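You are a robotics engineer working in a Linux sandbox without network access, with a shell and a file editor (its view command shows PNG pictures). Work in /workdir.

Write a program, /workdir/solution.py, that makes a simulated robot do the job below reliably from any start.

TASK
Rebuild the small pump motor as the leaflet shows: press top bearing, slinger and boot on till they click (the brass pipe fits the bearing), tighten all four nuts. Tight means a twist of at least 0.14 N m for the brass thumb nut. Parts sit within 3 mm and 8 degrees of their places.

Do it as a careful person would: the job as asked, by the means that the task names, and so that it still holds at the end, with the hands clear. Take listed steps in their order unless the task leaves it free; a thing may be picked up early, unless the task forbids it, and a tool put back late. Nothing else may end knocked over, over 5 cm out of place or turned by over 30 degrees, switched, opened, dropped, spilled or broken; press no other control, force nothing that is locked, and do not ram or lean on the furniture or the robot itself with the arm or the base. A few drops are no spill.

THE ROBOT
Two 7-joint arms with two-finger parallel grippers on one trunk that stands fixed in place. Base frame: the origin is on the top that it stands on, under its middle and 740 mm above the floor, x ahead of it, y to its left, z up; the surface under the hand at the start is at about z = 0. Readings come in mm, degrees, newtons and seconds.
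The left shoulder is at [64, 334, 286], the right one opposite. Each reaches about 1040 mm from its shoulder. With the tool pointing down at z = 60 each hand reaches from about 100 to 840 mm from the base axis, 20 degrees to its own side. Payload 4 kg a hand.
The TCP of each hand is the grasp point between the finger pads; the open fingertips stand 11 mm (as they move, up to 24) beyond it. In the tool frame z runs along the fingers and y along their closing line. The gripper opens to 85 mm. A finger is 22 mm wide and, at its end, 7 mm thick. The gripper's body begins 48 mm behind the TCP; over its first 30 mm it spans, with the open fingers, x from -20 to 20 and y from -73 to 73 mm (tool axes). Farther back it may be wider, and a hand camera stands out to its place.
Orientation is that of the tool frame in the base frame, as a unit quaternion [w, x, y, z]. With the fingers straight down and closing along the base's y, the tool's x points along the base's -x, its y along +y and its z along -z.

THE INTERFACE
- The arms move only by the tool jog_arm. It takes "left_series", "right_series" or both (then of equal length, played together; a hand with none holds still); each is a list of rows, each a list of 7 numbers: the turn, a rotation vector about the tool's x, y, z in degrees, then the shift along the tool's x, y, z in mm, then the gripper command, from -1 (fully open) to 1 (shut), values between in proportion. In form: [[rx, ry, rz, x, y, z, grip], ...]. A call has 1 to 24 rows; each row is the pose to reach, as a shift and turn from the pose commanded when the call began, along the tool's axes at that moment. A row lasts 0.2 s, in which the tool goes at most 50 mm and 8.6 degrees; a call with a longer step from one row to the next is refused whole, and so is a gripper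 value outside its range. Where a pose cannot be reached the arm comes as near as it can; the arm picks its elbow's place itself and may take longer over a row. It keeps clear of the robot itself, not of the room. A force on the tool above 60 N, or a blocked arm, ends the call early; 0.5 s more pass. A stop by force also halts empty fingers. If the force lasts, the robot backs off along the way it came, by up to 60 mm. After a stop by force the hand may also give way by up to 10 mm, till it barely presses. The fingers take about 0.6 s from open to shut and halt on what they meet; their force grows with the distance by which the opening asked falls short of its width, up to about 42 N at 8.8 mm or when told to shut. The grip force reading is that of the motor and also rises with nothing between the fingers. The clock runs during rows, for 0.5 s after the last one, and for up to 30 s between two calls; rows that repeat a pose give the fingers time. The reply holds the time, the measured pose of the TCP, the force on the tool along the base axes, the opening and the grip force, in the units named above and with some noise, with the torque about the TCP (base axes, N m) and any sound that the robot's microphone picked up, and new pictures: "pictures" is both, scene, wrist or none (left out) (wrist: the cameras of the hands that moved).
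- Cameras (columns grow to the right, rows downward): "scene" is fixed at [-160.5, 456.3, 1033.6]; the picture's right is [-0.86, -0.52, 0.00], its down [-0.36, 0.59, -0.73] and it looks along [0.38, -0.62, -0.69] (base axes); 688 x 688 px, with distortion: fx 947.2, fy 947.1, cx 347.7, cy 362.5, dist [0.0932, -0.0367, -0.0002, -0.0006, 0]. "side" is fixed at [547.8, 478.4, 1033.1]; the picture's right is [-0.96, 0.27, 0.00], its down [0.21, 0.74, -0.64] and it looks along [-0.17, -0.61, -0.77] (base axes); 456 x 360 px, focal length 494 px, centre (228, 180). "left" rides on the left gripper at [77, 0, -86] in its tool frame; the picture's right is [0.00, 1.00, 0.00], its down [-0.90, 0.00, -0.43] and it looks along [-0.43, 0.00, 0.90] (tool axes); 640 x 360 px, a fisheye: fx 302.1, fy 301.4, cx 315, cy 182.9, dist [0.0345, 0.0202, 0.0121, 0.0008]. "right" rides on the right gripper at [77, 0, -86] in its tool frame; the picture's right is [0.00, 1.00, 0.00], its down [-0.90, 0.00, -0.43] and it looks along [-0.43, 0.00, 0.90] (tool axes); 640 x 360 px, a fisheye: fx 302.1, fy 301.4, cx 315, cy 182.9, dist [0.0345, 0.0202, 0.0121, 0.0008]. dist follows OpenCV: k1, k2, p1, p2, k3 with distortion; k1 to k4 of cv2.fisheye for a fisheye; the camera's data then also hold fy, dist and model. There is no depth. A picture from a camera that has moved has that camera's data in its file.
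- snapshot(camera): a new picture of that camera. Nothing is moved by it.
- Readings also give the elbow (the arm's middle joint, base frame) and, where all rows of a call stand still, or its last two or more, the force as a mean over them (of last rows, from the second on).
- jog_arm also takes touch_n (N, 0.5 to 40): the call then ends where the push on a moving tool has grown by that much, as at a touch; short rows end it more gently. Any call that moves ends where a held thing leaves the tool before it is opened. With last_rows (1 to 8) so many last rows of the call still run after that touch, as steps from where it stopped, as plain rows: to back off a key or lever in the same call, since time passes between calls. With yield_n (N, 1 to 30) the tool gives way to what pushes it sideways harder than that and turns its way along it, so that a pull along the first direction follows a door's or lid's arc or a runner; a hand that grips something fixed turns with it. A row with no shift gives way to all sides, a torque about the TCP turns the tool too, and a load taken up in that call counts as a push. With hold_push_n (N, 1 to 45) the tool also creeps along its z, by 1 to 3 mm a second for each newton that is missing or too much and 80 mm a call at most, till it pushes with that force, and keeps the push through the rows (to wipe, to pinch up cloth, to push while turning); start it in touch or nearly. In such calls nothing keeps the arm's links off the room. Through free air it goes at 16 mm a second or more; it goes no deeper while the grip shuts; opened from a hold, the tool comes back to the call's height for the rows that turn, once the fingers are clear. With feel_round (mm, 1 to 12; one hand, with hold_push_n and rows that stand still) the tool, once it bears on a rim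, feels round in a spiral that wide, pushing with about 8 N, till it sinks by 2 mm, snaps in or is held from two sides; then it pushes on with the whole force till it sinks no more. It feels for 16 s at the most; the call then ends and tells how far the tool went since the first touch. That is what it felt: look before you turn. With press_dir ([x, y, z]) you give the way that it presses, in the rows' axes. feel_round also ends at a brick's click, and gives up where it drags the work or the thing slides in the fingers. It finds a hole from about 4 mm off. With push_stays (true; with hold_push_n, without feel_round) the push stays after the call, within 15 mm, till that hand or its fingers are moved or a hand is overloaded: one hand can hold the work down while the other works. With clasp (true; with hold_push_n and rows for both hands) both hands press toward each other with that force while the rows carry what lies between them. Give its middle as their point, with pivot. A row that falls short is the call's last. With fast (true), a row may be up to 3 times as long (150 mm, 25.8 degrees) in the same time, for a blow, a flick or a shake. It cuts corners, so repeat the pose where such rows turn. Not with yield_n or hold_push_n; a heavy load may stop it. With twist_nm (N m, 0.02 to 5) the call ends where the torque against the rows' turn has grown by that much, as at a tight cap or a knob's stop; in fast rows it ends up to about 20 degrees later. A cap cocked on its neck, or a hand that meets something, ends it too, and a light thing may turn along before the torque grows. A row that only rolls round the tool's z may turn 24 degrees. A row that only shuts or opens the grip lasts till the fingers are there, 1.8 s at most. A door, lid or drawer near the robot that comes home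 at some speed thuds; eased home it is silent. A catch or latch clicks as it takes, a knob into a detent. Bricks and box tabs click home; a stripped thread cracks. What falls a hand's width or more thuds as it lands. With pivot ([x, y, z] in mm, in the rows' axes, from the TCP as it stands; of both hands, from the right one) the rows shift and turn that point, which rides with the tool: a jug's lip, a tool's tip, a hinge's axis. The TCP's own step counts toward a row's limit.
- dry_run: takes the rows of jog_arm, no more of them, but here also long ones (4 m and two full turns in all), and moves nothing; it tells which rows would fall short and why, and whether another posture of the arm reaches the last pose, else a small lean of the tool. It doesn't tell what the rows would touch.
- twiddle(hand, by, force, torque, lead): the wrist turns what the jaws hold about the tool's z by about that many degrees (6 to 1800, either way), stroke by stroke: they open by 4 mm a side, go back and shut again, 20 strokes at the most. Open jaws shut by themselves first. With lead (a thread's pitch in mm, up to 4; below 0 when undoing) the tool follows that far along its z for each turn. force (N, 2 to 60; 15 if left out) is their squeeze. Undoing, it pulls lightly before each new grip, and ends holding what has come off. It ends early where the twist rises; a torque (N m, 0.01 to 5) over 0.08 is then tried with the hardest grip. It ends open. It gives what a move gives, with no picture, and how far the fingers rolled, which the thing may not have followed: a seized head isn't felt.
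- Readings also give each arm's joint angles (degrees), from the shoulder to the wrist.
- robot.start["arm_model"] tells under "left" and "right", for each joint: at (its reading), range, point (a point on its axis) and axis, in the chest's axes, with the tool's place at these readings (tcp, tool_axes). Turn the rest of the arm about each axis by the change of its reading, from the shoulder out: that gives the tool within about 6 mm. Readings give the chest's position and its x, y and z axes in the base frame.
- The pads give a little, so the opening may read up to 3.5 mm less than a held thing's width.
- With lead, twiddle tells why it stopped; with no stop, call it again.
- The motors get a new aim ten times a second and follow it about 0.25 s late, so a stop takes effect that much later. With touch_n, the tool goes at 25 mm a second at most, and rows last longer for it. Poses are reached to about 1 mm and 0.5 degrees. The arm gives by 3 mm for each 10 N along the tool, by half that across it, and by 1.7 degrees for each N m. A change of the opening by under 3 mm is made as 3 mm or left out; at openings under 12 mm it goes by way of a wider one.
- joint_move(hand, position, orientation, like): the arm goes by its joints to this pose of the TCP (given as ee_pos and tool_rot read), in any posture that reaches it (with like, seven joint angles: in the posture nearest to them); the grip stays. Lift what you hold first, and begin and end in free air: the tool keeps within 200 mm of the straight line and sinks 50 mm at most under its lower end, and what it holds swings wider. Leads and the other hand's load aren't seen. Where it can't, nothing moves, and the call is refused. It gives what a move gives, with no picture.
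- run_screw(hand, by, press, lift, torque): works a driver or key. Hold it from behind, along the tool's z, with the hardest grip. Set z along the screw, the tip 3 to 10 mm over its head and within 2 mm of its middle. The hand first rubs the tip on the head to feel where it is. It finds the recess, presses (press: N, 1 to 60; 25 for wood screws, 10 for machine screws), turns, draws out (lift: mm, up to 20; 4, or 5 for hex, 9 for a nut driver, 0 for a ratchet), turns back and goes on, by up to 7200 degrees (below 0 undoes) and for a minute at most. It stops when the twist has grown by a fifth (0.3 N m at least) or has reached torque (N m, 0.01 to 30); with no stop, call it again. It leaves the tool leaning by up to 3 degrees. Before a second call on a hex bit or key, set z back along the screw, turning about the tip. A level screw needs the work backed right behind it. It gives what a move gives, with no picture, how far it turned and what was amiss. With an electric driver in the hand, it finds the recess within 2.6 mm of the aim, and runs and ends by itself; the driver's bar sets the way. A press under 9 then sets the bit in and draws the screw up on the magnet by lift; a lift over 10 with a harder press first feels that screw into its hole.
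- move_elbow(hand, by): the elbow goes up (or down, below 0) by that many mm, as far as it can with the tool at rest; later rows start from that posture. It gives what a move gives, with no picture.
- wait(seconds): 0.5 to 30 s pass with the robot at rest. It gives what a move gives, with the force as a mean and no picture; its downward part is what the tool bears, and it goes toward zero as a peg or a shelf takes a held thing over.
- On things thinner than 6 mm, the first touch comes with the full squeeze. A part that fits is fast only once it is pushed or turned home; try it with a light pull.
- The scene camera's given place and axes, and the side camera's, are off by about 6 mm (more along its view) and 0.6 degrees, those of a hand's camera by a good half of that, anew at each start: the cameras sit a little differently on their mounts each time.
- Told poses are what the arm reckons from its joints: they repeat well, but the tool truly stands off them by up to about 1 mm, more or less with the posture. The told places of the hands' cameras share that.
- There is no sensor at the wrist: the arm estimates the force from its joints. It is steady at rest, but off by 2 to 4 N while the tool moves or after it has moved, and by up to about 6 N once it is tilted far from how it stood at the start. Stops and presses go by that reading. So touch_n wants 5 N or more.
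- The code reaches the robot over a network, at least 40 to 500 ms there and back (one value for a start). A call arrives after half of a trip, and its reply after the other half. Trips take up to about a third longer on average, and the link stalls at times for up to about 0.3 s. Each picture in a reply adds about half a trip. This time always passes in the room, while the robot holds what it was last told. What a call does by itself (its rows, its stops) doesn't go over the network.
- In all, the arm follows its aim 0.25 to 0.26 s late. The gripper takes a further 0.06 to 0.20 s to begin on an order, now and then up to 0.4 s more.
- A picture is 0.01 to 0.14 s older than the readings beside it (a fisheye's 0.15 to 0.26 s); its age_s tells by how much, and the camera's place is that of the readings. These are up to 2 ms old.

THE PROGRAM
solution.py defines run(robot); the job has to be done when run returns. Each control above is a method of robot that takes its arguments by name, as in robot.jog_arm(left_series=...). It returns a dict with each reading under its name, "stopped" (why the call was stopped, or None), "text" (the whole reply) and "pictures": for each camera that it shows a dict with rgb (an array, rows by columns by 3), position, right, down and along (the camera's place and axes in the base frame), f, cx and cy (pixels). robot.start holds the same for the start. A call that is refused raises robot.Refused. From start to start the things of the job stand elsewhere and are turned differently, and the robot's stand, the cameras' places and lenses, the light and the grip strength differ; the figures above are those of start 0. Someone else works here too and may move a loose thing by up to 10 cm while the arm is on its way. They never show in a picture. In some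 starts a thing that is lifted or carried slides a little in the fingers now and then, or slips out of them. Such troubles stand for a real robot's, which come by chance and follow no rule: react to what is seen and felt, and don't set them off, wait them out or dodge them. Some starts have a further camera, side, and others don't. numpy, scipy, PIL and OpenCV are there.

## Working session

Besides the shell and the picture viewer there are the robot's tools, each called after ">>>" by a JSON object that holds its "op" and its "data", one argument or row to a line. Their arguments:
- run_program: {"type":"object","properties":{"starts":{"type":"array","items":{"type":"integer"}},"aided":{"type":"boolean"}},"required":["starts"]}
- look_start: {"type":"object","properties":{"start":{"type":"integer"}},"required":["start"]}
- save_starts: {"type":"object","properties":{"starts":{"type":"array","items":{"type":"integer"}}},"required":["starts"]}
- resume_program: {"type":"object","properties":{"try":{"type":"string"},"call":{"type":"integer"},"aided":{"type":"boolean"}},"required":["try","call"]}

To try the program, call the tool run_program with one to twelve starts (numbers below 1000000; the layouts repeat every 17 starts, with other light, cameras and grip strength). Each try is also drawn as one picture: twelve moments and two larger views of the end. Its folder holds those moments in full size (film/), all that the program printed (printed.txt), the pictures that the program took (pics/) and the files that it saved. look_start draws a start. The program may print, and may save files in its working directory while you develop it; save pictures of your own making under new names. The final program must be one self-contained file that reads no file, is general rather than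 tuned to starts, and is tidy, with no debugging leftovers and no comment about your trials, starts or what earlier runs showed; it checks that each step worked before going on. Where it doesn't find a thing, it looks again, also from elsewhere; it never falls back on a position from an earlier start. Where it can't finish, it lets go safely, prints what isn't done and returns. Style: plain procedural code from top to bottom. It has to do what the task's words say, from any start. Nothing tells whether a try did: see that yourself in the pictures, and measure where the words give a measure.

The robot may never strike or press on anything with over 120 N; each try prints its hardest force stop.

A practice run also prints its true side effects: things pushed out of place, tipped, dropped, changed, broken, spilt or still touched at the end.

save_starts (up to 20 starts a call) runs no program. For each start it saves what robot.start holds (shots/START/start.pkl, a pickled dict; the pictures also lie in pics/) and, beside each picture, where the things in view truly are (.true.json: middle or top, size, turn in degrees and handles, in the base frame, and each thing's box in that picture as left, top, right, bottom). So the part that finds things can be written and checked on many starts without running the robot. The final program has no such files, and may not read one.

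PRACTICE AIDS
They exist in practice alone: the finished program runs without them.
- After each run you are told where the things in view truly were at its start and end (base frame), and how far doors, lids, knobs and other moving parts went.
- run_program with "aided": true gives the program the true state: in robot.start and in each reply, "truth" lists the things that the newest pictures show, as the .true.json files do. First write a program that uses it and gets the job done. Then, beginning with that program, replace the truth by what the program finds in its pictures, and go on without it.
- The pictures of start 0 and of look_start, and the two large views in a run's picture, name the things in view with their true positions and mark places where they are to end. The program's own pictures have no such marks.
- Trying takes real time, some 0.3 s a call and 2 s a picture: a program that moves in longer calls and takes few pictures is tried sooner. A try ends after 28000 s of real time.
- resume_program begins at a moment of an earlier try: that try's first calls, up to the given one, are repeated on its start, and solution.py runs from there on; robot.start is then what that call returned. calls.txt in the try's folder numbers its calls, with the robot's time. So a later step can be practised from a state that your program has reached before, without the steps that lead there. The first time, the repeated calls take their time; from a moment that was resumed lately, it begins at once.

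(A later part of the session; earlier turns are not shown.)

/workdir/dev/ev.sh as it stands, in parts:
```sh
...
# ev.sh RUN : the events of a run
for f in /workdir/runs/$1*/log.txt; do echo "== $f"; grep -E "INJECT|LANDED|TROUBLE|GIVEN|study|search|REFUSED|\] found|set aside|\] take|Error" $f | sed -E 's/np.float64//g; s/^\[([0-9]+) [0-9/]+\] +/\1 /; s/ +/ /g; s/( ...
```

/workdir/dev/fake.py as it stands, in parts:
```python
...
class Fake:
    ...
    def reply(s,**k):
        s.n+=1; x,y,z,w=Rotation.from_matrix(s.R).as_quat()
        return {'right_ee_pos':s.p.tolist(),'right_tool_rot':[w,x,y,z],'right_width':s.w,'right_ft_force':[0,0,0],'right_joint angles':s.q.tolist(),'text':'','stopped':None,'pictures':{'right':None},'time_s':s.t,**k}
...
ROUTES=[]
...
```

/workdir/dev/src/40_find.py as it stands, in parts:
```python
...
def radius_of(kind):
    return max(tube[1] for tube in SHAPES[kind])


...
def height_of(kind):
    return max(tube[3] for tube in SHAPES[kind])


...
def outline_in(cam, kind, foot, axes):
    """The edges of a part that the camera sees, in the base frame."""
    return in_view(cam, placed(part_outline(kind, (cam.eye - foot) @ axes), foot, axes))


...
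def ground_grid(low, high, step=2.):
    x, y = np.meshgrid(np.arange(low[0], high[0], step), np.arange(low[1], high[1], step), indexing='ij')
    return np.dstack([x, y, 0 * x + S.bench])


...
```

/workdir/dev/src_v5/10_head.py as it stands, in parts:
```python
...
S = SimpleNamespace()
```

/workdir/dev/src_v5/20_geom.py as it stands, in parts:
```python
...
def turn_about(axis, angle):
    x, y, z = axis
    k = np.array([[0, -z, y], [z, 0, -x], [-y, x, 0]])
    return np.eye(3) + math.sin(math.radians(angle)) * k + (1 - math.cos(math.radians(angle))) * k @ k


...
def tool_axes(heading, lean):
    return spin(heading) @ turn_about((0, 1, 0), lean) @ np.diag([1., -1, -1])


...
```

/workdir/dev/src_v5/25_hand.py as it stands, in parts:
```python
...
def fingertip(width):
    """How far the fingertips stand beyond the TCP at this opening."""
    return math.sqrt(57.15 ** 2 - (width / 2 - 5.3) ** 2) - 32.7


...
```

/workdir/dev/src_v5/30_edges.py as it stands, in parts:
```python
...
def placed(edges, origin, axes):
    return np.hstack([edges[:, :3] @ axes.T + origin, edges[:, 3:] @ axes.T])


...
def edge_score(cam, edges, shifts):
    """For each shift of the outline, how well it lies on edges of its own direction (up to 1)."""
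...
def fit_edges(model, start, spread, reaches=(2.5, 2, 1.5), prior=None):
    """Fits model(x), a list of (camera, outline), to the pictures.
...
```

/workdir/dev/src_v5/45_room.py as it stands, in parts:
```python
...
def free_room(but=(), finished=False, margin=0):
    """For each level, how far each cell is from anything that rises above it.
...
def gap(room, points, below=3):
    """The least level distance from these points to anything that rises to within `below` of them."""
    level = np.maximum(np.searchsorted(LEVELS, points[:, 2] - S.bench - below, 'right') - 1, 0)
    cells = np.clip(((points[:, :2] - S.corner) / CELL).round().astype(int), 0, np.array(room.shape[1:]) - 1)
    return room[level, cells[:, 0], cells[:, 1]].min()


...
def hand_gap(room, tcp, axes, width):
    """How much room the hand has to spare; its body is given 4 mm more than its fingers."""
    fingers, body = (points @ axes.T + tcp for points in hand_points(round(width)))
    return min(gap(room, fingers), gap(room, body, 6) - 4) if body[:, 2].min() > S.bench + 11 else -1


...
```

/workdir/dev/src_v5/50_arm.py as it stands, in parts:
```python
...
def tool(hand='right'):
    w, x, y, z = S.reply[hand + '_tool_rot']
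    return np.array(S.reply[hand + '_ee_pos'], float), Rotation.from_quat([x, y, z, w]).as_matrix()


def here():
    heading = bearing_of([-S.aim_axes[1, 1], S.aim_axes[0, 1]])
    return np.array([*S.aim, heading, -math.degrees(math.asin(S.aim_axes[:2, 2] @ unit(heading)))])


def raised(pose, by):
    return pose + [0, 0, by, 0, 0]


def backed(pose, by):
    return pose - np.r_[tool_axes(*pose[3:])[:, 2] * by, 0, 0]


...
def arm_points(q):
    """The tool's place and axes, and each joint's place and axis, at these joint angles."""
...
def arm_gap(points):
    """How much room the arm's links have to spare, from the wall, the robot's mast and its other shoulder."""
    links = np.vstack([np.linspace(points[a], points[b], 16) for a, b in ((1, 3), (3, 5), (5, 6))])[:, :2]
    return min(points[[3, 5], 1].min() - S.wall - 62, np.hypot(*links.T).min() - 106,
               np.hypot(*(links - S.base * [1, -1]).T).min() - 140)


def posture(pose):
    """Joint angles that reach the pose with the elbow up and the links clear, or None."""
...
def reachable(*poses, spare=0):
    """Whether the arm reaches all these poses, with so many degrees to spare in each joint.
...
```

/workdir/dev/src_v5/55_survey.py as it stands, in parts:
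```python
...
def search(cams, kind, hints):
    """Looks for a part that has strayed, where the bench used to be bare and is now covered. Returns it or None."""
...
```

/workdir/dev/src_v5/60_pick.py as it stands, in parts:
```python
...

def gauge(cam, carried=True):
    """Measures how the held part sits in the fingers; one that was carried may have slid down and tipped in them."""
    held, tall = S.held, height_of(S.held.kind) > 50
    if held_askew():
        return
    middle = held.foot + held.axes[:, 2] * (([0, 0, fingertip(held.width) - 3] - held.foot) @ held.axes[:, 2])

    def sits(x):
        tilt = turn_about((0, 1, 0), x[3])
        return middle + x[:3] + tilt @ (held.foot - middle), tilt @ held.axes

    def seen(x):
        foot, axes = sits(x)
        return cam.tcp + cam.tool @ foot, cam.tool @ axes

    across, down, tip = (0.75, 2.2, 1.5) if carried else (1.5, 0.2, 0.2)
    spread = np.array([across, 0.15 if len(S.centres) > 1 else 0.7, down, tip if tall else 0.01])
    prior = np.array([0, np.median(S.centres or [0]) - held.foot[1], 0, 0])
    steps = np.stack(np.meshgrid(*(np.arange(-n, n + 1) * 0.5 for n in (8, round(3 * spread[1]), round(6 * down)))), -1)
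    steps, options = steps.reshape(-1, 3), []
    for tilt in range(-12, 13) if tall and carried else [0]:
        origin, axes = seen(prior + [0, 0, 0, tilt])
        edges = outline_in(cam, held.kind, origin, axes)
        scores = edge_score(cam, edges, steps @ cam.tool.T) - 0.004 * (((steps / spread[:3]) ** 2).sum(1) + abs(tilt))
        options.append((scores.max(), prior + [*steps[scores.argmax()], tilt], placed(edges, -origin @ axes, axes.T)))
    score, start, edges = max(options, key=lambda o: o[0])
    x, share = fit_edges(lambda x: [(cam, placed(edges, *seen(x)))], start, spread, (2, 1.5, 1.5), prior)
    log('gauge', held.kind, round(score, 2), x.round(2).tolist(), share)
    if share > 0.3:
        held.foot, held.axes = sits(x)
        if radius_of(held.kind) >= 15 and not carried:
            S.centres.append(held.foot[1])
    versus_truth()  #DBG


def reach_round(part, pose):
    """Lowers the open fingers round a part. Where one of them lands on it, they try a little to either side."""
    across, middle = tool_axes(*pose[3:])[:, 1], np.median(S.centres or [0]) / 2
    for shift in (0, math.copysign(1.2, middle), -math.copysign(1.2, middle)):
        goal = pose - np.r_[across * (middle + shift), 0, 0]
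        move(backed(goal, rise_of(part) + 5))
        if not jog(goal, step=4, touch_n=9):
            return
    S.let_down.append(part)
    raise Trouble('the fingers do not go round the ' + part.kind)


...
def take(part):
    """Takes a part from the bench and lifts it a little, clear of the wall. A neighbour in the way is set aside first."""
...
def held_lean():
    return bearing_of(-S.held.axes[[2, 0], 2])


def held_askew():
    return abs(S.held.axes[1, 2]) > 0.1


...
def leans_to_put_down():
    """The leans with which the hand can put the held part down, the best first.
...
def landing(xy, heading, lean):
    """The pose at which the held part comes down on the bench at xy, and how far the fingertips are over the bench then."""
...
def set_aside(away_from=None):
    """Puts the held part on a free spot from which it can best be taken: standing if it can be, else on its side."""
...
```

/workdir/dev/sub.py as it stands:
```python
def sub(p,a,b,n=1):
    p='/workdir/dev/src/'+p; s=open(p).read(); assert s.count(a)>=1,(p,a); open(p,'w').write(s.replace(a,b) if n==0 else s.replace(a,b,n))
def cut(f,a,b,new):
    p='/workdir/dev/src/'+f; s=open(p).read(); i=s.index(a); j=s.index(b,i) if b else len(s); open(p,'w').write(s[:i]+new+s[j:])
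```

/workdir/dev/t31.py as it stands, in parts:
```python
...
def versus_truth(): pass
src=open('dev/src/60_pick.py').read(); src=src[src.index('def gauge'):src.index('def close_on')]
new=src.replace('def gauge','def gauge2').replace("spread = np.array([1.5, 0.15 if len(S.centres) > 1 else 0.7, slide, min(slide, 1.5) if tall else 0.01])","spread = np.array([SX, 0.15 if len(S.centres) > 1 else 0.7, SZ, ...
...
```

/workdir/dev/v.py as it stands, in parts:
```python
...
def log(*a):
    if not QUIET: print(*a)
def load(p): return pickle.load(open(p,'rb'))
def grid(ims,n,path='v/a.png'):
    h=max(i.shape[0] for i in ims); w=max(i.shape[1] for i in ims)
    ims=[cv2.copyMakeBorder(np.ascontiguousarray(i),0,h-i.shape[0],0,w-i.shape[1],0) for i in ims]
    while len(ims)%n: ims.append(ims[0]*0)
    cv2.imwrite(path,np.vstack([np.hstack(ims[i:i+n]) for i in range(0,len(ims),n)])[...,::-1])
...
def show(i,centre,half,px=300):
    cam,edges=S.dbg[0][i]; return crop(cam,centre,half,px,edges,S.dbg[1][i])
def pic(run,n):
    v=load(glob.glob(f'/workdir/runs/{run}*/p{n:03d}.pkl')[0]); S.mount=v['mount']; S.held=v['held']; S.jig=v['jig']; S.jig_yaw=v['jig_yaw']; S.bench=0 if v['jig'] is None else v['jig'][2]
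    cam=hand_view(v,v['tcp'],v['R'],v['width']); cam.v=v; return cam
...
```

```bash
cd /workdir; grep -v -E "   fit " runs/031_start213/log.txt | sed -E 's/^\[([0-9]+) [0-9/]+\] +/\1 /; s/ +/ /g' | awk '$1>=93 && $1<=150' | cut -c1-170; grep -h "gauge" runs/029*/log.txt runs/03*/log.txt runs/02[4-6]*/log.txt | sed -E 's/^\[([0-9]+) [0-9/]+\] +/\1 /; s/[][,]//g' | awk '($7>2.5||$7<-2.5||$9<0.35||$8>3||$8<-3)' | head -80
```

```text
93 jog_a [ 318.2 -161.6 259.9 -90. -0. ] w 85.0 g0 F [-0.7 -0.1 0.2] 
93 picture 40 1
93 travel [ 468.4 -182.1 260. -90. 0. ] [[318.0, -162.0, 260.0], [468.0, -182.0, 260.0]]
94 joint [ 468.9 -181.9 259.8 -90. -0. ] w 85.0 g0 F [-3.1 1.4 -1. ] 
95 jog_a [ 468.6 -181.6 260.2 -90. -0. ] w 85.0 g0 F [-3.2 1.5 -0.5] 
95 picture 41 1
95 found 19 of 20 [('fan', [488.0, -266.0], np.float64(0.52)), ('bell', [210.0, -327.0], np.float64(0.36)), ('stator', [251.0, -181.0], np.float64(0.35)), ('pipe', [494.0
95 search spring [([193.0, -211.0], 0, np.float64(0.04), np.float64(0.1)), ([54.0, -405.0], 0, np.float64(0.04), np.float64(0.1)), ([-36.0, 354.0], 0, np.float64(0.03), n
95 travel [378.4 67.9 135. 0. 0. ] [[468.0, -182.0, 260.0], [378.0, 68.0, 165.0]]
96 joint [378.5 68.5 165.3 0. -0. ] w 85.0 g0 F [ 0.4 -0.6 0. ] 
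97 jog_a [378.4 67.5 135.2 0. -0. ] w 85.0 g0 F [-1. -0.6 -0.8] 
98 jog_a [378.6 67.7 135. 0. -0. ] w 85.0 g0 F [-0.9 -0.6 -0.6] 
98 picture 42 1
98 === step 2 after call 98 fit the bottom bearing
98 take rotor [ 168.6 -174.6 126.5 10. 5. ] 22
98 travel [ 174.4 -173.6 194.2 10. 5. ] [[378.0, 68.0, 165.0], [174.0, -174.0, 194.0]]
99 jog_a [378.3 67.9 165.3 0. -0. ] w 85.0 g0 F [-1. 0.8 -1.8] 
100 joint [ 174.2 -173.3 194.4 10. 5. ] w 85.0 g0 F [-0.9 0.1 -0.8] 
101 jog_a [ 174. -173.7 194.1 10. 5. ] w 22.4 g0 F [-0.7 -0.1 -0.6] 
101 picture 43 2
101 pinpoint rotor [0. 0.] 0.43 0.54
102 jog_a [ 171.7 -173.7 167.2 10. 5. ] w 22.4 g0 F [ 0. 0.8 -0.9] 
103 jog_a {'touch_n': 9} [ 168.2 -174.3 126.3 10. 5. ] w 22.4 g0 F [ 0.7 -0.6 0.6] 
104 jog_a [ 168.2 -174.4 126.5 10. 5. ] w 9.4 g35 F [ 0.7 -1.1 0.7] 
104 picture 44 2
104 gauge rotor 0.57 [-0.04, 0.31, 0.03, 0.01] 0.8
105 jog_a [ 169.2 -174.5 157.3 10. 5. ] w 8.0 g34 F [-0.7 -0.2 -0.6] 
105 set aside rotor [409.3 -76.9 126.5 -9.1 5. ]
105 travel [409.3 -76.9 156.5 -9.1 5. ] [[169.0, -175.0, 226.0], [409.0, -77.0, 226.0]]
106 jog_a [ 168. -175.5 225.7 10. 5. ] w 8.0 g34 F [-0.2 -0.2 -3.7] 
107 joint [409.2 -77.4 225. -9.1 5. ] w 8.0 g35 F [-3.2 -0.2 -4.1] 
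108 jog_a [409.1 -77.1 156.6 -9.1 5. ] w 8.0 g36 F [-0.7 -1.3 -3.8] 
109 jog_a [409. -77.2 156.6 -9.1 5. ] w 8.0 g35 F [-0.6 -1.2 -3.7] 
109 picture 45 2
109 gauge rotor 0.2 [2.6, -0.08, 6.98, 7.7] 0.19
110 jog_a [412.7 -74.1 155.7 -9.1 5. ] w 8.0 g35 F [-1.7 -0.8 20.4] 
111 jog_a {'touch_n': 7} [411.5 -75.3 152.4 -9.1 5. ] w 8.0 g35 F [-1. -0.7 -3.2] stopped in row 3 : TOUCH
112 jog_a {'touch_n': 5} [409.8 -76. 150.5 -9.1 5. ] w 8.0 g35 F [-0.3 -0.4 -1.9] stopped in row 6 : TOUCH
113 jog_a {'touch_n': 7} [410.3 -75.8 150.5 -9.1 5. ] w 8.0 g35 F [-0.2 -0.8 -2.1] stopped in row 3 : TOUCH
114 jog_a {'touch_n': 5} [410.2 -75.9 150.6 -9.1 5. ] w 8.0 g35 F [ 0. -1.1 -2.4] stopped in row 4 : TOUCH
114 TROUBLE something is in the way of the rotor 
115 jog_a {'touch_n': 15} [410.3 -76.1 196.9 -9.1 5. ] w 8.0 g35 F [-0.7 -0.2 -3.8] 
115 set aside rotor [ 469.3 -137.1 126.5 -19.7 5. ]
115 travel [ 469.3 -137.1 156.5 -19.7 5. ] [[409.0, -77.0, 226.0], [469.0, -137.0, 226.0]]
116 jog_a [410.5 -76.3 226. -9.1 5. ] w 8.0 g35 F [-2.2 -2.1 -4.8] 
117 joint [ 469.1 -137.4 225.5 -19.7 5. ] w 8.0 g35 F [-2.2 1.4 -4.5] 
118 jog_a [ 469.7 -137.2 156.3 -19.7 5. ] w 8.0 g35 F [-0.5 0.2 -4.5] 
119 jog_a [ 469.5 -137.2 156.4 -19.7 5. ] w 8.0 g35 F [-0.5 0.1 -4.5] 
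119 picture 46 2
119 gauge rotor 0.26 [1.15, 0.1, 8.33, 4.55] 0.32
120 jog_a [ 471. -136.9 151.1 -19.7 9.6] w 8.0 g34 F [-0.9 0.2 -3.7] 
121 jog_a {'touch_n': 7} [ 471.3 -137.1 150.1 -19.7 9.6] w 8.0 g35 F [-0.4 -0.6 -4. ] stopped in row 3 : TOUCH
122 jog_a {'touch_n': 5} [ 471.8 -137.4 150. -19.7 9.6] w 8.0 g35 F [-0.1 -1. -3.4] stopped in row 4 : TOUCH
122 TROUBLE something is in the way of the rotor 
123 jog_a {'touch_n': 15} [ 471.3 -137.4 205.1 -19.7 9.6] w 8.0 g35 F [-2.4 -0.2 -3.6] 
123 set aside rotor [336.2 -46.6 134.8 1.2 9.6]
123 travel [336.2 -46.6 164.8 1.2 9.6] [[471.0, -138.0, 205.0], [336.0, -47.0, 274.0]]
124 joint [335.6 -46.1 275.2 1.2 9.6] w 8.0 g35 F [-1.2 -0.3 -4.2] 
125 jog_a [336.2 -46.9 164.3 1.2 9.6] w 8.0 g35 F [-2.4 2.1 -3.7] 
126 jog_a [336.2 -46.6 164.6 1.2 9.6] w 8.0 g34 F [-2.3 2. -3.8] 
126 picture 47 2
126 gauge rotor 0.48 [-1.56, -0.31, 7.37, -0.44] 0.52
127 jog_a [338.9 -47.2 157.5 1.2 9.6] w 8.0 g34 F [-3.1 1.7 -4.1] 
128 jog_a {'touch_n': 7} [338.3 -46.3 150.3 1.2 9.6] w 8.0 g35 F [-1.8 1.7 -3.9] stopped in row 3 : TOUCH
129 jog_a {'touch_n': 5} [338.8 -47. 150. 1.2 9.6] w 8.0 g35 F [-1.4 1.8 -4. ] stopped in row 4 : TOUCH
130 jog_a {'touch_n': 7} [338.6 -46.7 149.9 1.2 9.6] w 8.0 g34 F [-1.6 1. -4.3] stopped in row 2 : TOUCH
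131 jog_a {'touch_n': 5} [338.7 -46.9 149.9 1.2 9.6] w 8.0 g35 F [-0.9 1.3 -3.8] stopped in row 4 : TOUCH
131 TROUBLE something is in the way of the rotor 
132 jog_a {'touch_n': 15} [338.5 -47. 212.4 1.2 9.6] w 8.0 g35 F [-0.1 -0.6 -5.7] 
132 set aside rotor [233.2 150.4 141.8 26.3 9.1]
132 travel [233.2 150.4 171.8 26.3 9.1] [[339.0, -47.0, 281.0], [233.0, 150.0, 281.0]]
133 jog_a [338.3 -47.3 282.4 1.2 9.6] w 8.0 g35 F [-0.9 -0.4 -3.9] 
134 joint [233.2 150.3 281.6 26.3 9.1] w 8.0 g35 F [-1.2 -2. -3.3] 
135 jog_a [233.5 150.3 172.5 26.3 9.1] w 8.0 g35 F [-0.4 -0.8 -2.9] 
136 jog_a [233.1 149.7 172. 26.3 9.1] w 8.0 g35 F [-0.7 -0.1 -3.3] 
136 picture 48 2
136 gauge rotor 0.48 [-0.3, -0.63, 5.2, -1.56] 0.69
137 jog_a [233.9 149.9 163. 26.3 7.6] w 8.0 g35 F [-1.9 -1.3 -3.9] 
138 jog_a {'touch_n': 7} [233.7 150.2 150.5 26.3 7.6] w 8.0 g35 F [-0.4 -0.6 -3.6] 
139 jog_a {'touch_n': 5} [233.9 150.4 150.2 26.3 7.6] w 8.0 g35 F [-0.5 -0.9 -3.6] stopped in row 5 : TOUCH
140 jog_a {'touch_n': 5} [234. 150.6 150.1 26.3 7.6] w 8.0 g34 F [-0.5 -0.7 -3.3] stopped in row 5 : TOUCH
141 jog_a [234. 150.7 150.2 26.3 7.6] w 20.3 g0 F [-0.8 -0.8 -1.1] 
142 jog_a [242.2 153.3 218.1 26.3 7.6] w 20.3 g0 F [-1.3 0.3 -2. ] 
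142 travel [438.4 97.9 300. 0. 0. ] [[242.0, 154.0, 218.0], [438.0, 98.0, 300.0]]
143 joint [438.6 98. 299.8 0. -0. ] w 20.3 g0 F [-1.1 -0.8 -1.5] 
144 jog_a [438.2 98.1 300.1 0. -0. ] w 85.0 g0 F [-1.2 -0.5 -1.4] 
144 picture 49 2
144 travel [438.4 -82.1 300. 0. 0. ] [[438.0, 98.0, 300.0], [438.0, -82.0, 300.0]]
145 joint [438.6 -82.4 300.6 0. -0. ] w 85.0 g0 F [-1. 1.2 -1.3] 
146 jog_a [438.8 -81.9 300.2 0. -0. ] w 85.0 g0 F [-1.1 1.4 -1.4] 
146 picture 50 2
146 travel [ 438.4 -262.1 300. 0. 0. ] [[438.0, -82.0, 300.0], [438.0, -262.0, 300.0]]
147 joint [ 438. -263.1 300.6 0. -0. ] w 85.0 g0 F [-0.5 -0.1 -0.9] 
148 jog_a [ 437.9 -262. 300.3 0. -0. ] w 85.0 g0 F [-0.5 0. -0.9] 
148 picture 51 2
148 travel [ 248.4 -262.1 300. 0. 0. ] [[438.0, -262.0, 300.0], [248.0, -262.0, 300.0]]
149 joint [ 248.4 -262.5 299.9 0. -0. ] w 85.0 g0 F [ 0.7 -0.8 -0.2] 
150 jog_a [ 248.8 -262.4 299.9 0. -0. ] w 85.0 g0 F [ 0.7 -0.9 -0.3] 
150 picture 52 2
150 travel [248.4 -82.1 300. 0. 0. ] [[248.0, -262.0, 300.0], [248.0, -82.0, 300.0]]
279 gauge spacer 0.71 -0.07 -0.07 0.85 -0.0 0.3
144 gauge stator 0.3 0.46 -0.58 3.55 -0.17 0.38
206 gauge sleeve 0.46 -0.39 0.64 -0.01 -0.0 0.32
74 gauge bearing 0.51 0.39 0.04 2.82 -0.0 0.28
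151 gauge fan 0.34 -0.99 -0.71 0.01 -0.0 0.27
157 gauge fan 0.28 -0.65 -0.82 0.49 0.0 0.25
184 gauge sleeve 0.41 -0.02 -0.82 0.0 -0.0 0.31
286 gauge spacer 0.34 0.34 -0.81 0.0 -0.0 0.31
290 gauge spacer 0.3 -0.01 -0.01 -0.08 0.0 0.27
34 gauge spring 0.49 0.51 -0.42 4.42 -0.0 0.55
79 gauge stator 0.44 -1.24 -0.24 1.38 -0.28 0.29
279 gauge spacer 0.31 0.21 0.67 0.0 -0.0 0.21
314 gauge nut 0.45 0.07 0.65 0.0 0.0 0.33
367 gauge nut 0.49 -0.23 0.63 -0.01 -0.0 0.33
372 gauge nut 0.45 -0.05 0.06 -0.59 0.0 0.32
501 gauge boot 0.37 -0.54 0.58 -0.02 -0.0 0.29
504 gauge boot 0.35 0.1 0.62 -1.28 -0.0 0.23
240 gauge fan 0.4 -0.12 -0.02 0.38 -0.0 0.32
290 gauge spacer 0.61 -0.18 -0.61 0.0 0.0 0.31
312 gauge spacer 0.46 -0.35 -0.04 -0.8 -0.0 0.3
331 gauge spacer 0.59 -0.65 0.0 -3.04 0.0 0.49
411 gauge nut 0.28 -0.22 -0.02 -0.07 0.0 0.25
566 gauge boot 0.36 0.43 -0.04 0.34 -0.0 0.3
91 gauge bearing 0.52 -0.12 -0.18 0.67 -0.0 0.22
144 gauge stator 0.26 -2.32 -0.23 1.02 0.4 0.28
262 gauge bell 0.3 0.49 -0.22 -0.49 0.0 0.3
280 gauge spacer 0.75 -0.21 -0.02 -0.31 -0.0 0.3
309 gauge spacer 0.41 0.83 0.59 0.02 0.0 0.28
313 gauge spacer 0.7 -0.0 0.57 0.75 0.0 0.31
536 gauge capacitor 0.49 0.54 0.66 0.0 -0.0 0.34
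540 gauge capacitor 0.43 -0.1 -0.02 -2.01 -3.35 0.4
143 gauge stator 0.31 0.41 0.54 0.0 -0.13 0.34
147 gauge stator 0.26 -1.03 0.08 -1.54 0.18 0.32
366 gauge spacer 0.64 -0.25 0.43 0.0 0.0 0.31
577 gauge slinger 0.53 -0.02 0.34 -0.01 -0.0 0.31
615 gauge capacitor 0.41 -0.35 -0.06 0.68 0.16 0.31
633 gauge boot 0.53 -0.37 0.25 0.04 0.0 0.31
109 gauge rotor 0.2 2.6 -0.08 6.98 7.7 0.19
119 gauge rotor 0.26 1.15 0.1 8.33 4.55 0.32
126 gauge rotor 0.48 -1.56 -0.31 7.37 -0.44 0.52
136 gauge rotor 0.48 -0.3 -0.63 5.2 -1.56 0.69
90 gauge bearing 0.45 -0.14 0.02 -1.1 0.0 0.32
220 gauge stator 0.41 1.93 -0.22 4.22 -0.21 0.48
127 gauge stator 0.32 -2.51 0.13 1.91 -0.94 0.33
409 gauge nut 0.62 -0.27 -0.08 -0.01 0.0 0.31
444 gauge nut -0.02 -1.46 -0.18 -0.02 -0.0 0.02
519 gauge boot 0.52 0.43 0.03 -0.03 0.0 0.32
188 gauge sleeve 0.53 0.82 -0.06 0.21 -0.0 0.2
359 gauge spacer 0.38 0.01 0.07 0.01 -0.0 0.24
112 gauge stator 0.3 -1.42 -0.21 0.72 -0.3 0.34
106 gauge stator 0.33 -0.87 -0.41 -0.11 0.08 0.31
109 gauge bearing 0.68 -0.63 0.04 3.45 0.0 0.51
139 gauge stator 0.28 2.39 -0.14 3.22 -0.1 0.31
202 gauge sleeve 0.54 -0.15 0.02 0.74 -0.0 0.33
375 gauge spacer 0.44 -0.36 0.06 -0.03 0.0 0.31
274 gauge spacer 0.57 0.48 0.03 0.08 -0.0 0.3
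155 gauge sleeve 0.55 -0.74 0.03 -0.0 -0.0 0.34
246 gauge bell 0.29 0.15 -0.28 3.84 0.0 0.31
92 gauge stator 0.38 0.41 0.46 -0.09 0.01 0.3
97 gauge stator 0.34 1.59 -0.09 1.76 -1.66 0.23
189 gauge pipe 0.53 0.42 0.41 -0.01 0.04 0.32
215 gauge pipe 0.43 1.04 -0.08 -0.11 -0.3 0.24
305 gauge spacer 0.24 -1.06 0.68 -0.01 0.0 0.31
242 gauge nut 0.42 -0.16 -0.76 -0.0 0.0 0.33
322 gauge pipe 0.52 -0.12 -0.5 -0.0 0.01 0.28
74 gauge spacer 0.64 0.1 0.03 0.01 0.0 0.33
293 gauge pipe 0.53 -0.67 0.49 -0.02 0.04 0.25
158 gauge sleeve 0.44 -1.63 -0.04 -0.02 -0.0 0.24
225 gauge nut 0.7 0.17 -0.15 -0.01 -0.0 0.25
```

```bash
cd /workdir; cat dev/sub.py; cat > t45.py <<'E'
exec(open('dev/v.py').read())
import re,copy
QUIET=True
def versus_truth(): pass
rows=[]
for d in sorted(glob.glob('runs/02[4569]_start*')+glob.glob('runs/03*')):
    L=open(d+'/log.txt').read().splitlines(); last=None
    for l in L:
        m=re.search(r'picture (\d+)',l)
        if m: last=int(m[1])
        if '] gauge' in l and last: rows.append((d[5:],last))
out=[]
for d,n in rows:
    try: v=load(f'runs/{d}/p{n:03d}.pkl')
    except Exception: continue
    if v['held'] is not None and abs(v['held'].axes[1,2])<0.1: out.append((d,n,v['held'].kind))
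pickle.dump(out,open('dev/gauge_pics.pkl','wb')); print(len(out),Counter(o[2] for o in out))
E
export OMP_NUM_THREADS=1; time python3 t45.py
```

```text
def sub(p,a,b,n=1):
    p='/workdir/dev/src/'+p; s=open(p).read(); assert s.count(a)>=1,(p,a); open(p,'w').write(s.replace(a,b) if n==0 else s.replace(a,b,n))
def cut(f,a,b,new):
    p='/workdir/dev/src/'+f; s=open(p).read(); i=s.index(a); j=s.index(b,i) if b else len(s); open(p,'w').write(s[:i]+new+s[j:])
592 Counter({'spacer': 121, 'bearing': 109, 'nut': 61, 'pipe': 42, 'stator': 39, 'spring': 36, 'sleeve': 34, 'rotor': 33, 'fan': 29, 'bell': 24, 'boot': 24, 'capacitor': 22, 'slinger': 18})
real	0m5.009s
user	0m0.657s
sys	0m0.523s
```

```bash
cd /workdir; cp -r dev/src dev/src_v6; cat > e.py <<'E'
exec(open('dev/sub.py').read())
cut('60_pick.py','def gauge(','def reach_round','''def gauge(cam, carried=True):
    """Measures how the held part sits in the fingers; one that was carried may have slid down and tipped in them."""
    held, tall = S.held, height_of(S.held.kind) > 50
    if held_askew():
        return
    hang = ([0, 0, fingertip(held.width) - 3] - held.foot) @ held.axes[:, 2]
    middle = held.foot + held.axes[:, 2] * hang

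    def sits(x):
        tilt = turn_about((0, 1, 0), x[3])
        return middle + tilt @ (held.foot - middle + x[:3]), tilt @ held.axes

    def seen(x):
        foot, axes = sits(x)
        return cam.tcp + cam.tool @ foot, cam.tool @ axes

    across, down, tip = (0.75, 2.2, 1.5) if carried else (1.5, 0.2, 0.2)
    spread = np.array([across, 0.15 if len(S.centres) > 1 else 0.7, down, tip if tall else 0.01])
    steps = np.stack(np.meshgrid(*(np.arange(-n, n + 1) * 0.5 for n in (8, round(3 * spread[1]), round(6 * down)))), -1)
    steps, options = steps.reshape(-1, 3), []
    slides = np.arange(0, max(1, height_of(held.kind) - hang + 3), 9) if carried else [0]
    for slide, tilt in itertools.product(slides, range(-12, 13) if tall and carried else [0]):
        prior = np.r_[[0, np.median(S.centres or [0]) - held.foot[1], 0] - slide * held.axes[:, 2], 0]
        origin, axes = seen(prior + [0, 0, 0, tilt])
        edges = outline_in(cam, held.kind, origin, axes)
        scores = edge_score(cam, edges, steps @ cam.tool.T) - 0.004 * (((steps / spread[:3]) ** 2).sum(1) + abs(tilt))
        options.append((scores.max() - 0.1 * (slide > 0), prior, prior + [*steps[scores.argmax()], tilt],
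                        placed(edges, -origin @ axes, axes.T)))
    S.options = options  #DBG
    score, prior, start, edges = max(options, key=lambda o: o[0])
    x, share = fit_edges(lambda x: [(cam, placed(edges, *seen(x)))], start, spread, (2, 1.5, 1.5), prior)
    log('gauge', held.kind, round(score, 2), x.round(2).tolist(), share)
    if share > 0.3:
        held.foot, held.axes = sits(x)
        if radius_of(held.kind) >= 15 and not carried:
            S.centres.append(held.foot[1])
    versus_truth()  #DBG


''')
E
python3 e.py; cat > t46.py <<'E'
exec(open('dev/v.py').read())
import copy
QUIET=True
def versus_truth(): pass
part=int(sys.argv[1]); res=[]
for d,n,kind in load('dev/gauge_pics.pkl')[part::2]:
    cam=pic(d,n); S.centres=[S.held.foot[1]]*2; f0=S.held.foot.copy(); t0=time.time()
    gauge(cam)
    a=max([o for o in S.options if abs(o[1][2])<1],key=lambda o:o[0]); b=max([o for o in S.options if abs(o[1][2])>1] or [a],key=lambda o:o[0])
    res.append((d,n,kind,a[0],a[2],b[0]+0.1*(b is not a),b[2],time.time()-t0))
    if b is not a and b[0]+0.1>a[0]+0.02: print(d,n,kind,'%.2f'%a[0],a[2],'%.2f'%(b[0]+.1),b[2],flush=True)
print('time',max(r[-1] for r in res))
E
export OMP_NUM_THREADS=1; (python3 t46.py 0 > o0.txt & python3 t46.py 1 > o1.txt; wait); sort o0.txt o1.txt
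```

```text
031_start213 45 rotor 0.20 [ 0.5  0.   6.5 12. ] 0.56 [ 2.86  0.   30.4   0.  ]
031_start213 46 rotor 0.26 [-0.5  0.   6.5  8. ] 0.50 [ 1.36  0.   25.4  -1.  ]
031_start213 47 rotor 0.47 [-0.5  0.   6.  -1. ] 0.56 [ 2.99  0.   15.75 -6.  ]
031_start213 48 rotor 0.44 [-0.5  0.   1.5  0. ] 0.47 [ 2.43  0.   11.39 -5.  ]
time 0.5909411907196045
time 0.5947356224060059
```

```bash
cd /workdir; cat > t47.py <<'E'
exec(open('dev/v.py').read())
def versus_truth(): pass
ims=[]
for n in (45,46,47,48):
    cam=pic('031_start213',n); S.centres=[S.held.foot[1]]*2
    if n==45: h0=S.held; import copy; h0=copy.deepcopy(h0)
    S.held=copy.deepcopy(h0)
    gauge(cam); print([(round(o[0],2),o[2].round(1).tolist()) for o in sorted(S.options,key=lambda o:-o[0])[:6]])
    print('foot',cam.tcp+cam.tool@S.held.foot, held_lean())
    ims.append(show(0,cam.tcp+cam.tool@[0,0,60],70,400))
grid(ims,4)
E
python3 t47.py
```

```text
gauge rotor 0.46 [2.76, 0.12, 30.69, 0.14] 0.7815699658703071
[(np.float64(0.46), [2.9, 0.0, 30.4, 0.0]), (np.float64(0.43), [1.4, 0.0, 31.9, 1.0]), (np.float64(0.41), [4.4, 0.0, 29.4, -1.0]), (np.float64(0.4), [1.4, 0.0, 27.4, 2.0]), (np.float64(0.38), [0.9, 0.0, 25.4, 3.0]), (np.float64(0.37), [1.6, 0.0, 23.9, 3.0])]
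foot [408.36 -77.37  -0.7 ] 5.149320997401515
gauge rotor 0.4 [1.77, 0.2, 25.13, -1.54] 0.7439446366782007
[(np.float64(0.4), [1.4, 0.0, 25.4, -1.0]), (np.float64(0.4), [2.4, 0.0, 24.9, -2.0]), (np.float64(0.36), [1.6, 0.0, 23.4, -1.0]), (np.float64(0.36), [1.1, 0.0, 21.4, 0.0]), (np.float64(0.36), [2.6, 0.0, 23.4, -2.0]), (np.float64(0.35), [0.6, 0.0, 19.4, 1.0])]
foot [ 464.82 -136.21    4.79] 3.4685027014457206
gauge rotor 0.47 [1.95, -0.15, 24.73, -1.5] 0.7681660899653979
[(np.float64(0.47), [1.4, 0.1, 24.9, -1.0]), (np.float64(0.47), [2.4, 0.1, 24.9, -2.0]), (np.float64(0.43), [1.6, 0.1, 23.9, -1.0]), (np.float64(0.43), [1.1, 0.1, 21.4, 0.0]), (np.float64(0.43), [2.6, 0.1, 23.4, -2.0]), (np.float64(0.42), [0.6, 0.1, 19.9, 1.0])]
foot [319.22 -46.83  14.25] 3.5076449547258877
gauge rotor 0.39 [1.93, -0.75, 25.07, -1.68] 0.7474048442906575
[(np.float64(0.39), [2.4, -0.2, 24.9, -2.0]), (np.float64(0.39), [1.4, -0.2, 25.4, -1.0]), (np.float64(0.35), [2.6, -0.2, 23.4, -2.0]), (np.float64(0.35), [1.6, -0.2, 23.9, -1.0]), (np.float64(0.35), [1.1, -0.2, 21.4, 0.0]), (np.float64(0.34), [0.4, -0.2, 26.4, 0.0])]
foot [219.15 143.23  21.14] 3.3310333699939743
```

View /workdir/v/a.png

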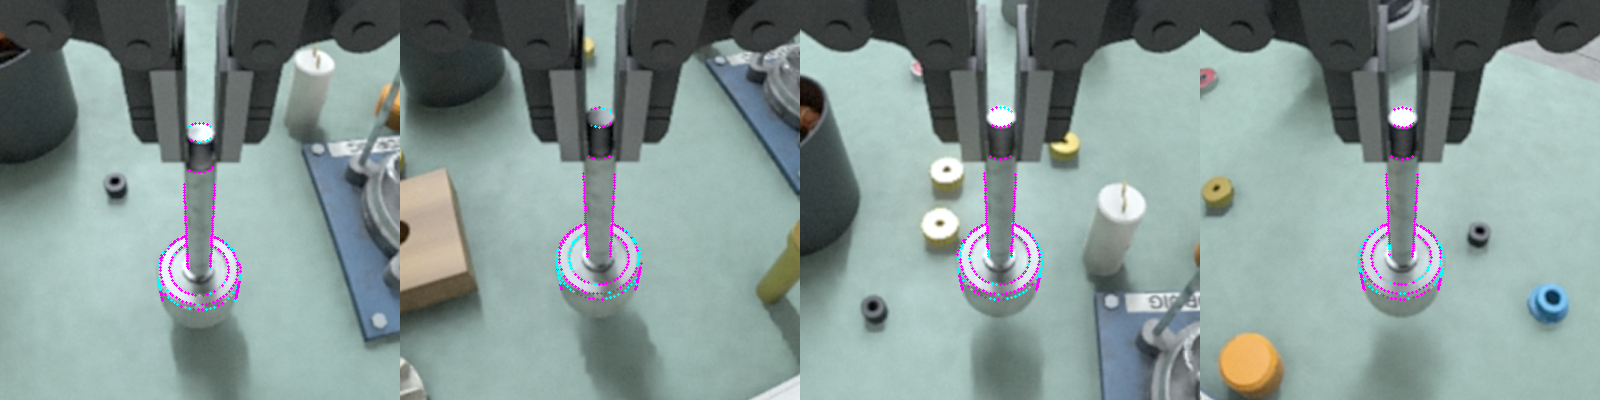

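```bash
cd /workdir; cat dev/fake2.py; grep -v -E "   fit " runs/031_start213/log.txt | sed -E 's/^\[([0-9]+) [0-9/]+\] +/\1 /; s/ +/ /g' | awk '$1>=160' | grep -v -E "picture|travel|joint|jog_a" | cut -c1-200 | head -40
```

```text
# righting feasibility on the fake robot
exec(open('dev/fake.py').read().split("if __name__")[0])
_let=let_go; LAST=[None]
def let_go():
    tcp,axes=tool(); a=axes@S.held.axes[:,2]; tilt=math.degrees(math.acos(np.clip(a[2],-1,1)))
    LAST[0]=(0 if tilt<35 else 90 if tilt<135 else 180,bearing_of(a)); EV.append('[%d%s]'%(tilt,' askew'*bool(held_askew()))); _let()
def study(kind,xy): return resting(kind,xy,*LAST[0])
CASES=[('spacer',90),('sleeve',90),('nut',90),('nut',180),('boot',90),('boot',180),('capacitor',90),('rotor',90),('pipe',90),('fan',180),('stator',90),('slinger',180)]
for s,st in states().items():
    if sys.argv[1:] and str(s) not in sys.argv[1:]: continue
    rng=np.random.default_rng(s); good=[]
    for kind,tilt in CASES:
        vars(S).clear(); vars(S).update(copy.deepcopy(st)); EV.clear(); STEP[0]=''
        done=[x[2] for x in STEPS if x[1] is fit]; done=done[:done.index(kind if kind!='pipe' else 'bell')]; S.fitted=done
        for k in done:
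            for p in S.loose:
                if p.kind==k: S.loose=[q for q in S.loose if q is not p]; break
        p=[q for q in S.loose if q.kind==kind][0]; room=free_room([p]); home=p.xy.copy()
        for i in range(200):
            p.tilt=tilt; p.yaw=rng.random()*360; p.xy=home+(S.jig[:2]-home)*rng.random()+rng.normal(size=2)*25; f,a=frame_of(p)
            if gap(room,rim_points(kind)@a.T+f,0)>0 and np.abs(p.xy-S.jig[:2]).max()>65: break
        rel=(p.xy-S.jig[:2]).round(); yaw=round(p.yaw)
        if os.environ.get('K') and os.environ['K']!=kind+str(tilt): continue
        pose=np.array([*(S.jig[:2]+[-130,30]),300,0,0]); S.robot=F=Fake(posture(pose)); S.reply=F.reply(); S.aim,S.aim_axes=tool(); t0=time.time(); ok='OK'
        try: standing(kind)
        except Trouble as e: ok='FAIL %s'%e
        n=sum(e[0]=='[' for e in EV)
        if ok=='OK' and not F.short and n<4 and time.time()-t0<60: good.append(n)
        else: print(s,kind,tilt,rel,yaw,ok,'cpu %.0f'%(time.time()-t0),' '.join(e for e in EV if e[0]=='['),F.short[:1] or '',flush=True)
    print(s,'good',good,flush=True)
161 pinpoint bearing [ 0. -7.] 0.0 0.02
161 TROUBLE the bearing is no longer where it was 
178 found 18 of 19 [('fan', [488.0, -266.0], np.float64(0.49)), ('stator', [251.0, -181.0], np.float64(0.37)), ('bell', [210.0, -327.0], np.float64(0.34)), ('pipe', [494.0, -45.0], np.float64(0.55)), 
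178 search bearing [([13.0, -81.0], 10, np.float64(0.15), np.float64(0.36)), ([203.0, -185.0], 90, np.float64(0.05), np.float64(0.24)), ([221.0, 151.0], 37, np.float64(0.04), np.float64(0.13)), ([91.0
181 study bearing [ 12.8 -80.6] 1 [([11.9, -82.1], 0, 0, np.float64(0.52), np.float64(4.05)), ([13.8, -80.6], 90, 36, np.float64(0.46), np.float64(3.54)), ([14.3, -80.6], 90, 218, np.float64(0.36), np
181 take bearing [ 27.6 -84.9 23.6 170. -60. ] 36
184 pinpoint bearing [-0.7 0.7] 0.35 0.69
187 gauge bearing 0.71 [-0.23, -0.14, -0.04, 0.0] 0.56
188 TROUBLE there is no free spot for the bearing 
189 TROUBLE there is no free spot for the bearing 
189 TROUBLE there is no free spot for the bearing 
189 TROUBLE there is no free spot for the bearing 
```

```bash
cd /workdir; cat > t48.py <<'E'
exec(open('dev/fake2.py').read().split("CASES=")[0])
st=load('runs/031_start213/state_2.pkl')
vars(S).clear(); vars(S).update(copy.deepcopy(st)); EV.clear(); STEP[0]=''
print([(p.kind,p.xy.round()) for p in S.loose], S.wall)
p=min([q for q in S.loose if q.kind=='bearing'],key=lambda q:q.xy[0]); p.xy=np.array([11.9,-82.1])
pose=np.array([*(S.jig[:2]+[-130,30]),300,0,0]); S.robot=F=Fake(posture(pose)); S.reply=F.reply(); S.aim,S.aim_axes=tool(); t0=time.time(); ok='OK'
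QUIET=False
take(p); print(here(),F.q,arm_gap(arm_points(F.q)[2]))
try: set_aside()
except Trouble as e: print(e)
print(time.time()-t0,Counter(ROUTES))
E
export OMP_NUM_THREADS=1; timeout 500 python3 t48.py | cut -c1-250 | head -30; grep -E "^\[18[789]" runs/031_start213/log.txt | cut -c1-200 | head -20; tail -3 runs/031_start213/log.txt
```

```text
[('fan', array([ 488., -266.])), ('stator', array([ 251., -181.])), ('bell', array([ 210., -327.])), ('spacer', array([476.,  90.])), ('pipe', array([494., -45.])), ('bearing', array([ 461., -385.])), ('spacer', array([154., 165.])), ('nut', array([2
take bearing [ 27.8  -83.49  23.65 175.   -60.  ] 36
travel [ 59.72 -86.28  42.15 175.   -60.  ] [[248.0, 98.0, 300.0], [60.0, -86.0, 125.0]]
[ 27.8  -83.49  53.65 175.   -60.  ] [ 27.44  59.09 -21.21 128.05 -36.37  44.23 166.81] 71.42898398670135
there is no free spot for the bearing
6.953565835952759 Counter({0: 2, 3: 1})
[187 479/730]     jog_a  [ 27.  -84.3  23.5 170.  -60. ] w 30.1 g35 F [-1.3  1.5 -1.7] 
[187 479/730]     picture 66 2
[187 479/730] gauge bearing 0.71 [-0.23, -0.14, -0.04, 0.0] 0.56
[188 480/732]     jog_a  [ 27.2 -84.9  53.9 170.  -60. ] w 30.1 g34 F [-2.4 -0.6 -3.1] 
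[188 480/734] TROUBLE there is no free spot for the bearing 
[189 484/740]     jog_a {'touch_n': 15} [ 27.6 -84.3  94.8 170.  -60. ] w 30.1 g35 F [-3.2 -0.9 -2.8] 
[189 484/742] TROUBLE there is no free spot for the bearing 
[189 484/744] TROUBLE there is no free spot for the bearing 
[189 484/745] TROUBLE there is no free spot for the bearing 
[189 484/742] TROUBLE there is no free spot for the bearing 
[189 484/744] TROUBLE there is no free spot for the bearing 
[189 484/745] TROUBLE there is no free spot for the bearing 
```

```bash
cd /workdir; cat >> t48.py <<'E'
room=free_room(finished=True); C=Counter(); width=min(85,S.held.width+13); kind='bearing'
print(leans_to_put_down())
for spot in ground_grid(S.jig[:2] + [-330, -430], S.jig[:2] + [130, 240], 30).reshape(-1, 3):
    if gap(room, np.array([spot])) - 15 > 15 and 275 < np.linalg.norm(spot[:2] - S.base) < 600:
        for h in range(0,360,30):
            pose=landing(spot[:2],h,-60)[0]
            g=min(hand_gap(room, backed(pose, by)[:3], tool_axes(*pose[3:]), width) for by in (0,60))
            if g>0: C[('gap>10' if g>10 else 'gap>3' if g>3 else 'gap>0', reachable(pose), reachable(pose, backed(pose, 130), raised(pose, 100), spare=5))]+=1
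            else: C['none']+=1
print(C)
E
timeout 500 python3 t48.py | cut -c1-350 | tail -3
```

```text
7.590960741043091 Counter({0: 2, 3: 1})
[-59.99999999999999]
Counter({'none': 1090, ('gap>3', False, False): 20, ('gap>10', True, False): 19, ('gap>3', True, False): 16, ('gap>0', False, False): 15, ('gap>10', False, False): 12, ('gap>0', True, False): 11, ('gap>3', True, True): 3, ('gap>0', True, True): 2})
```

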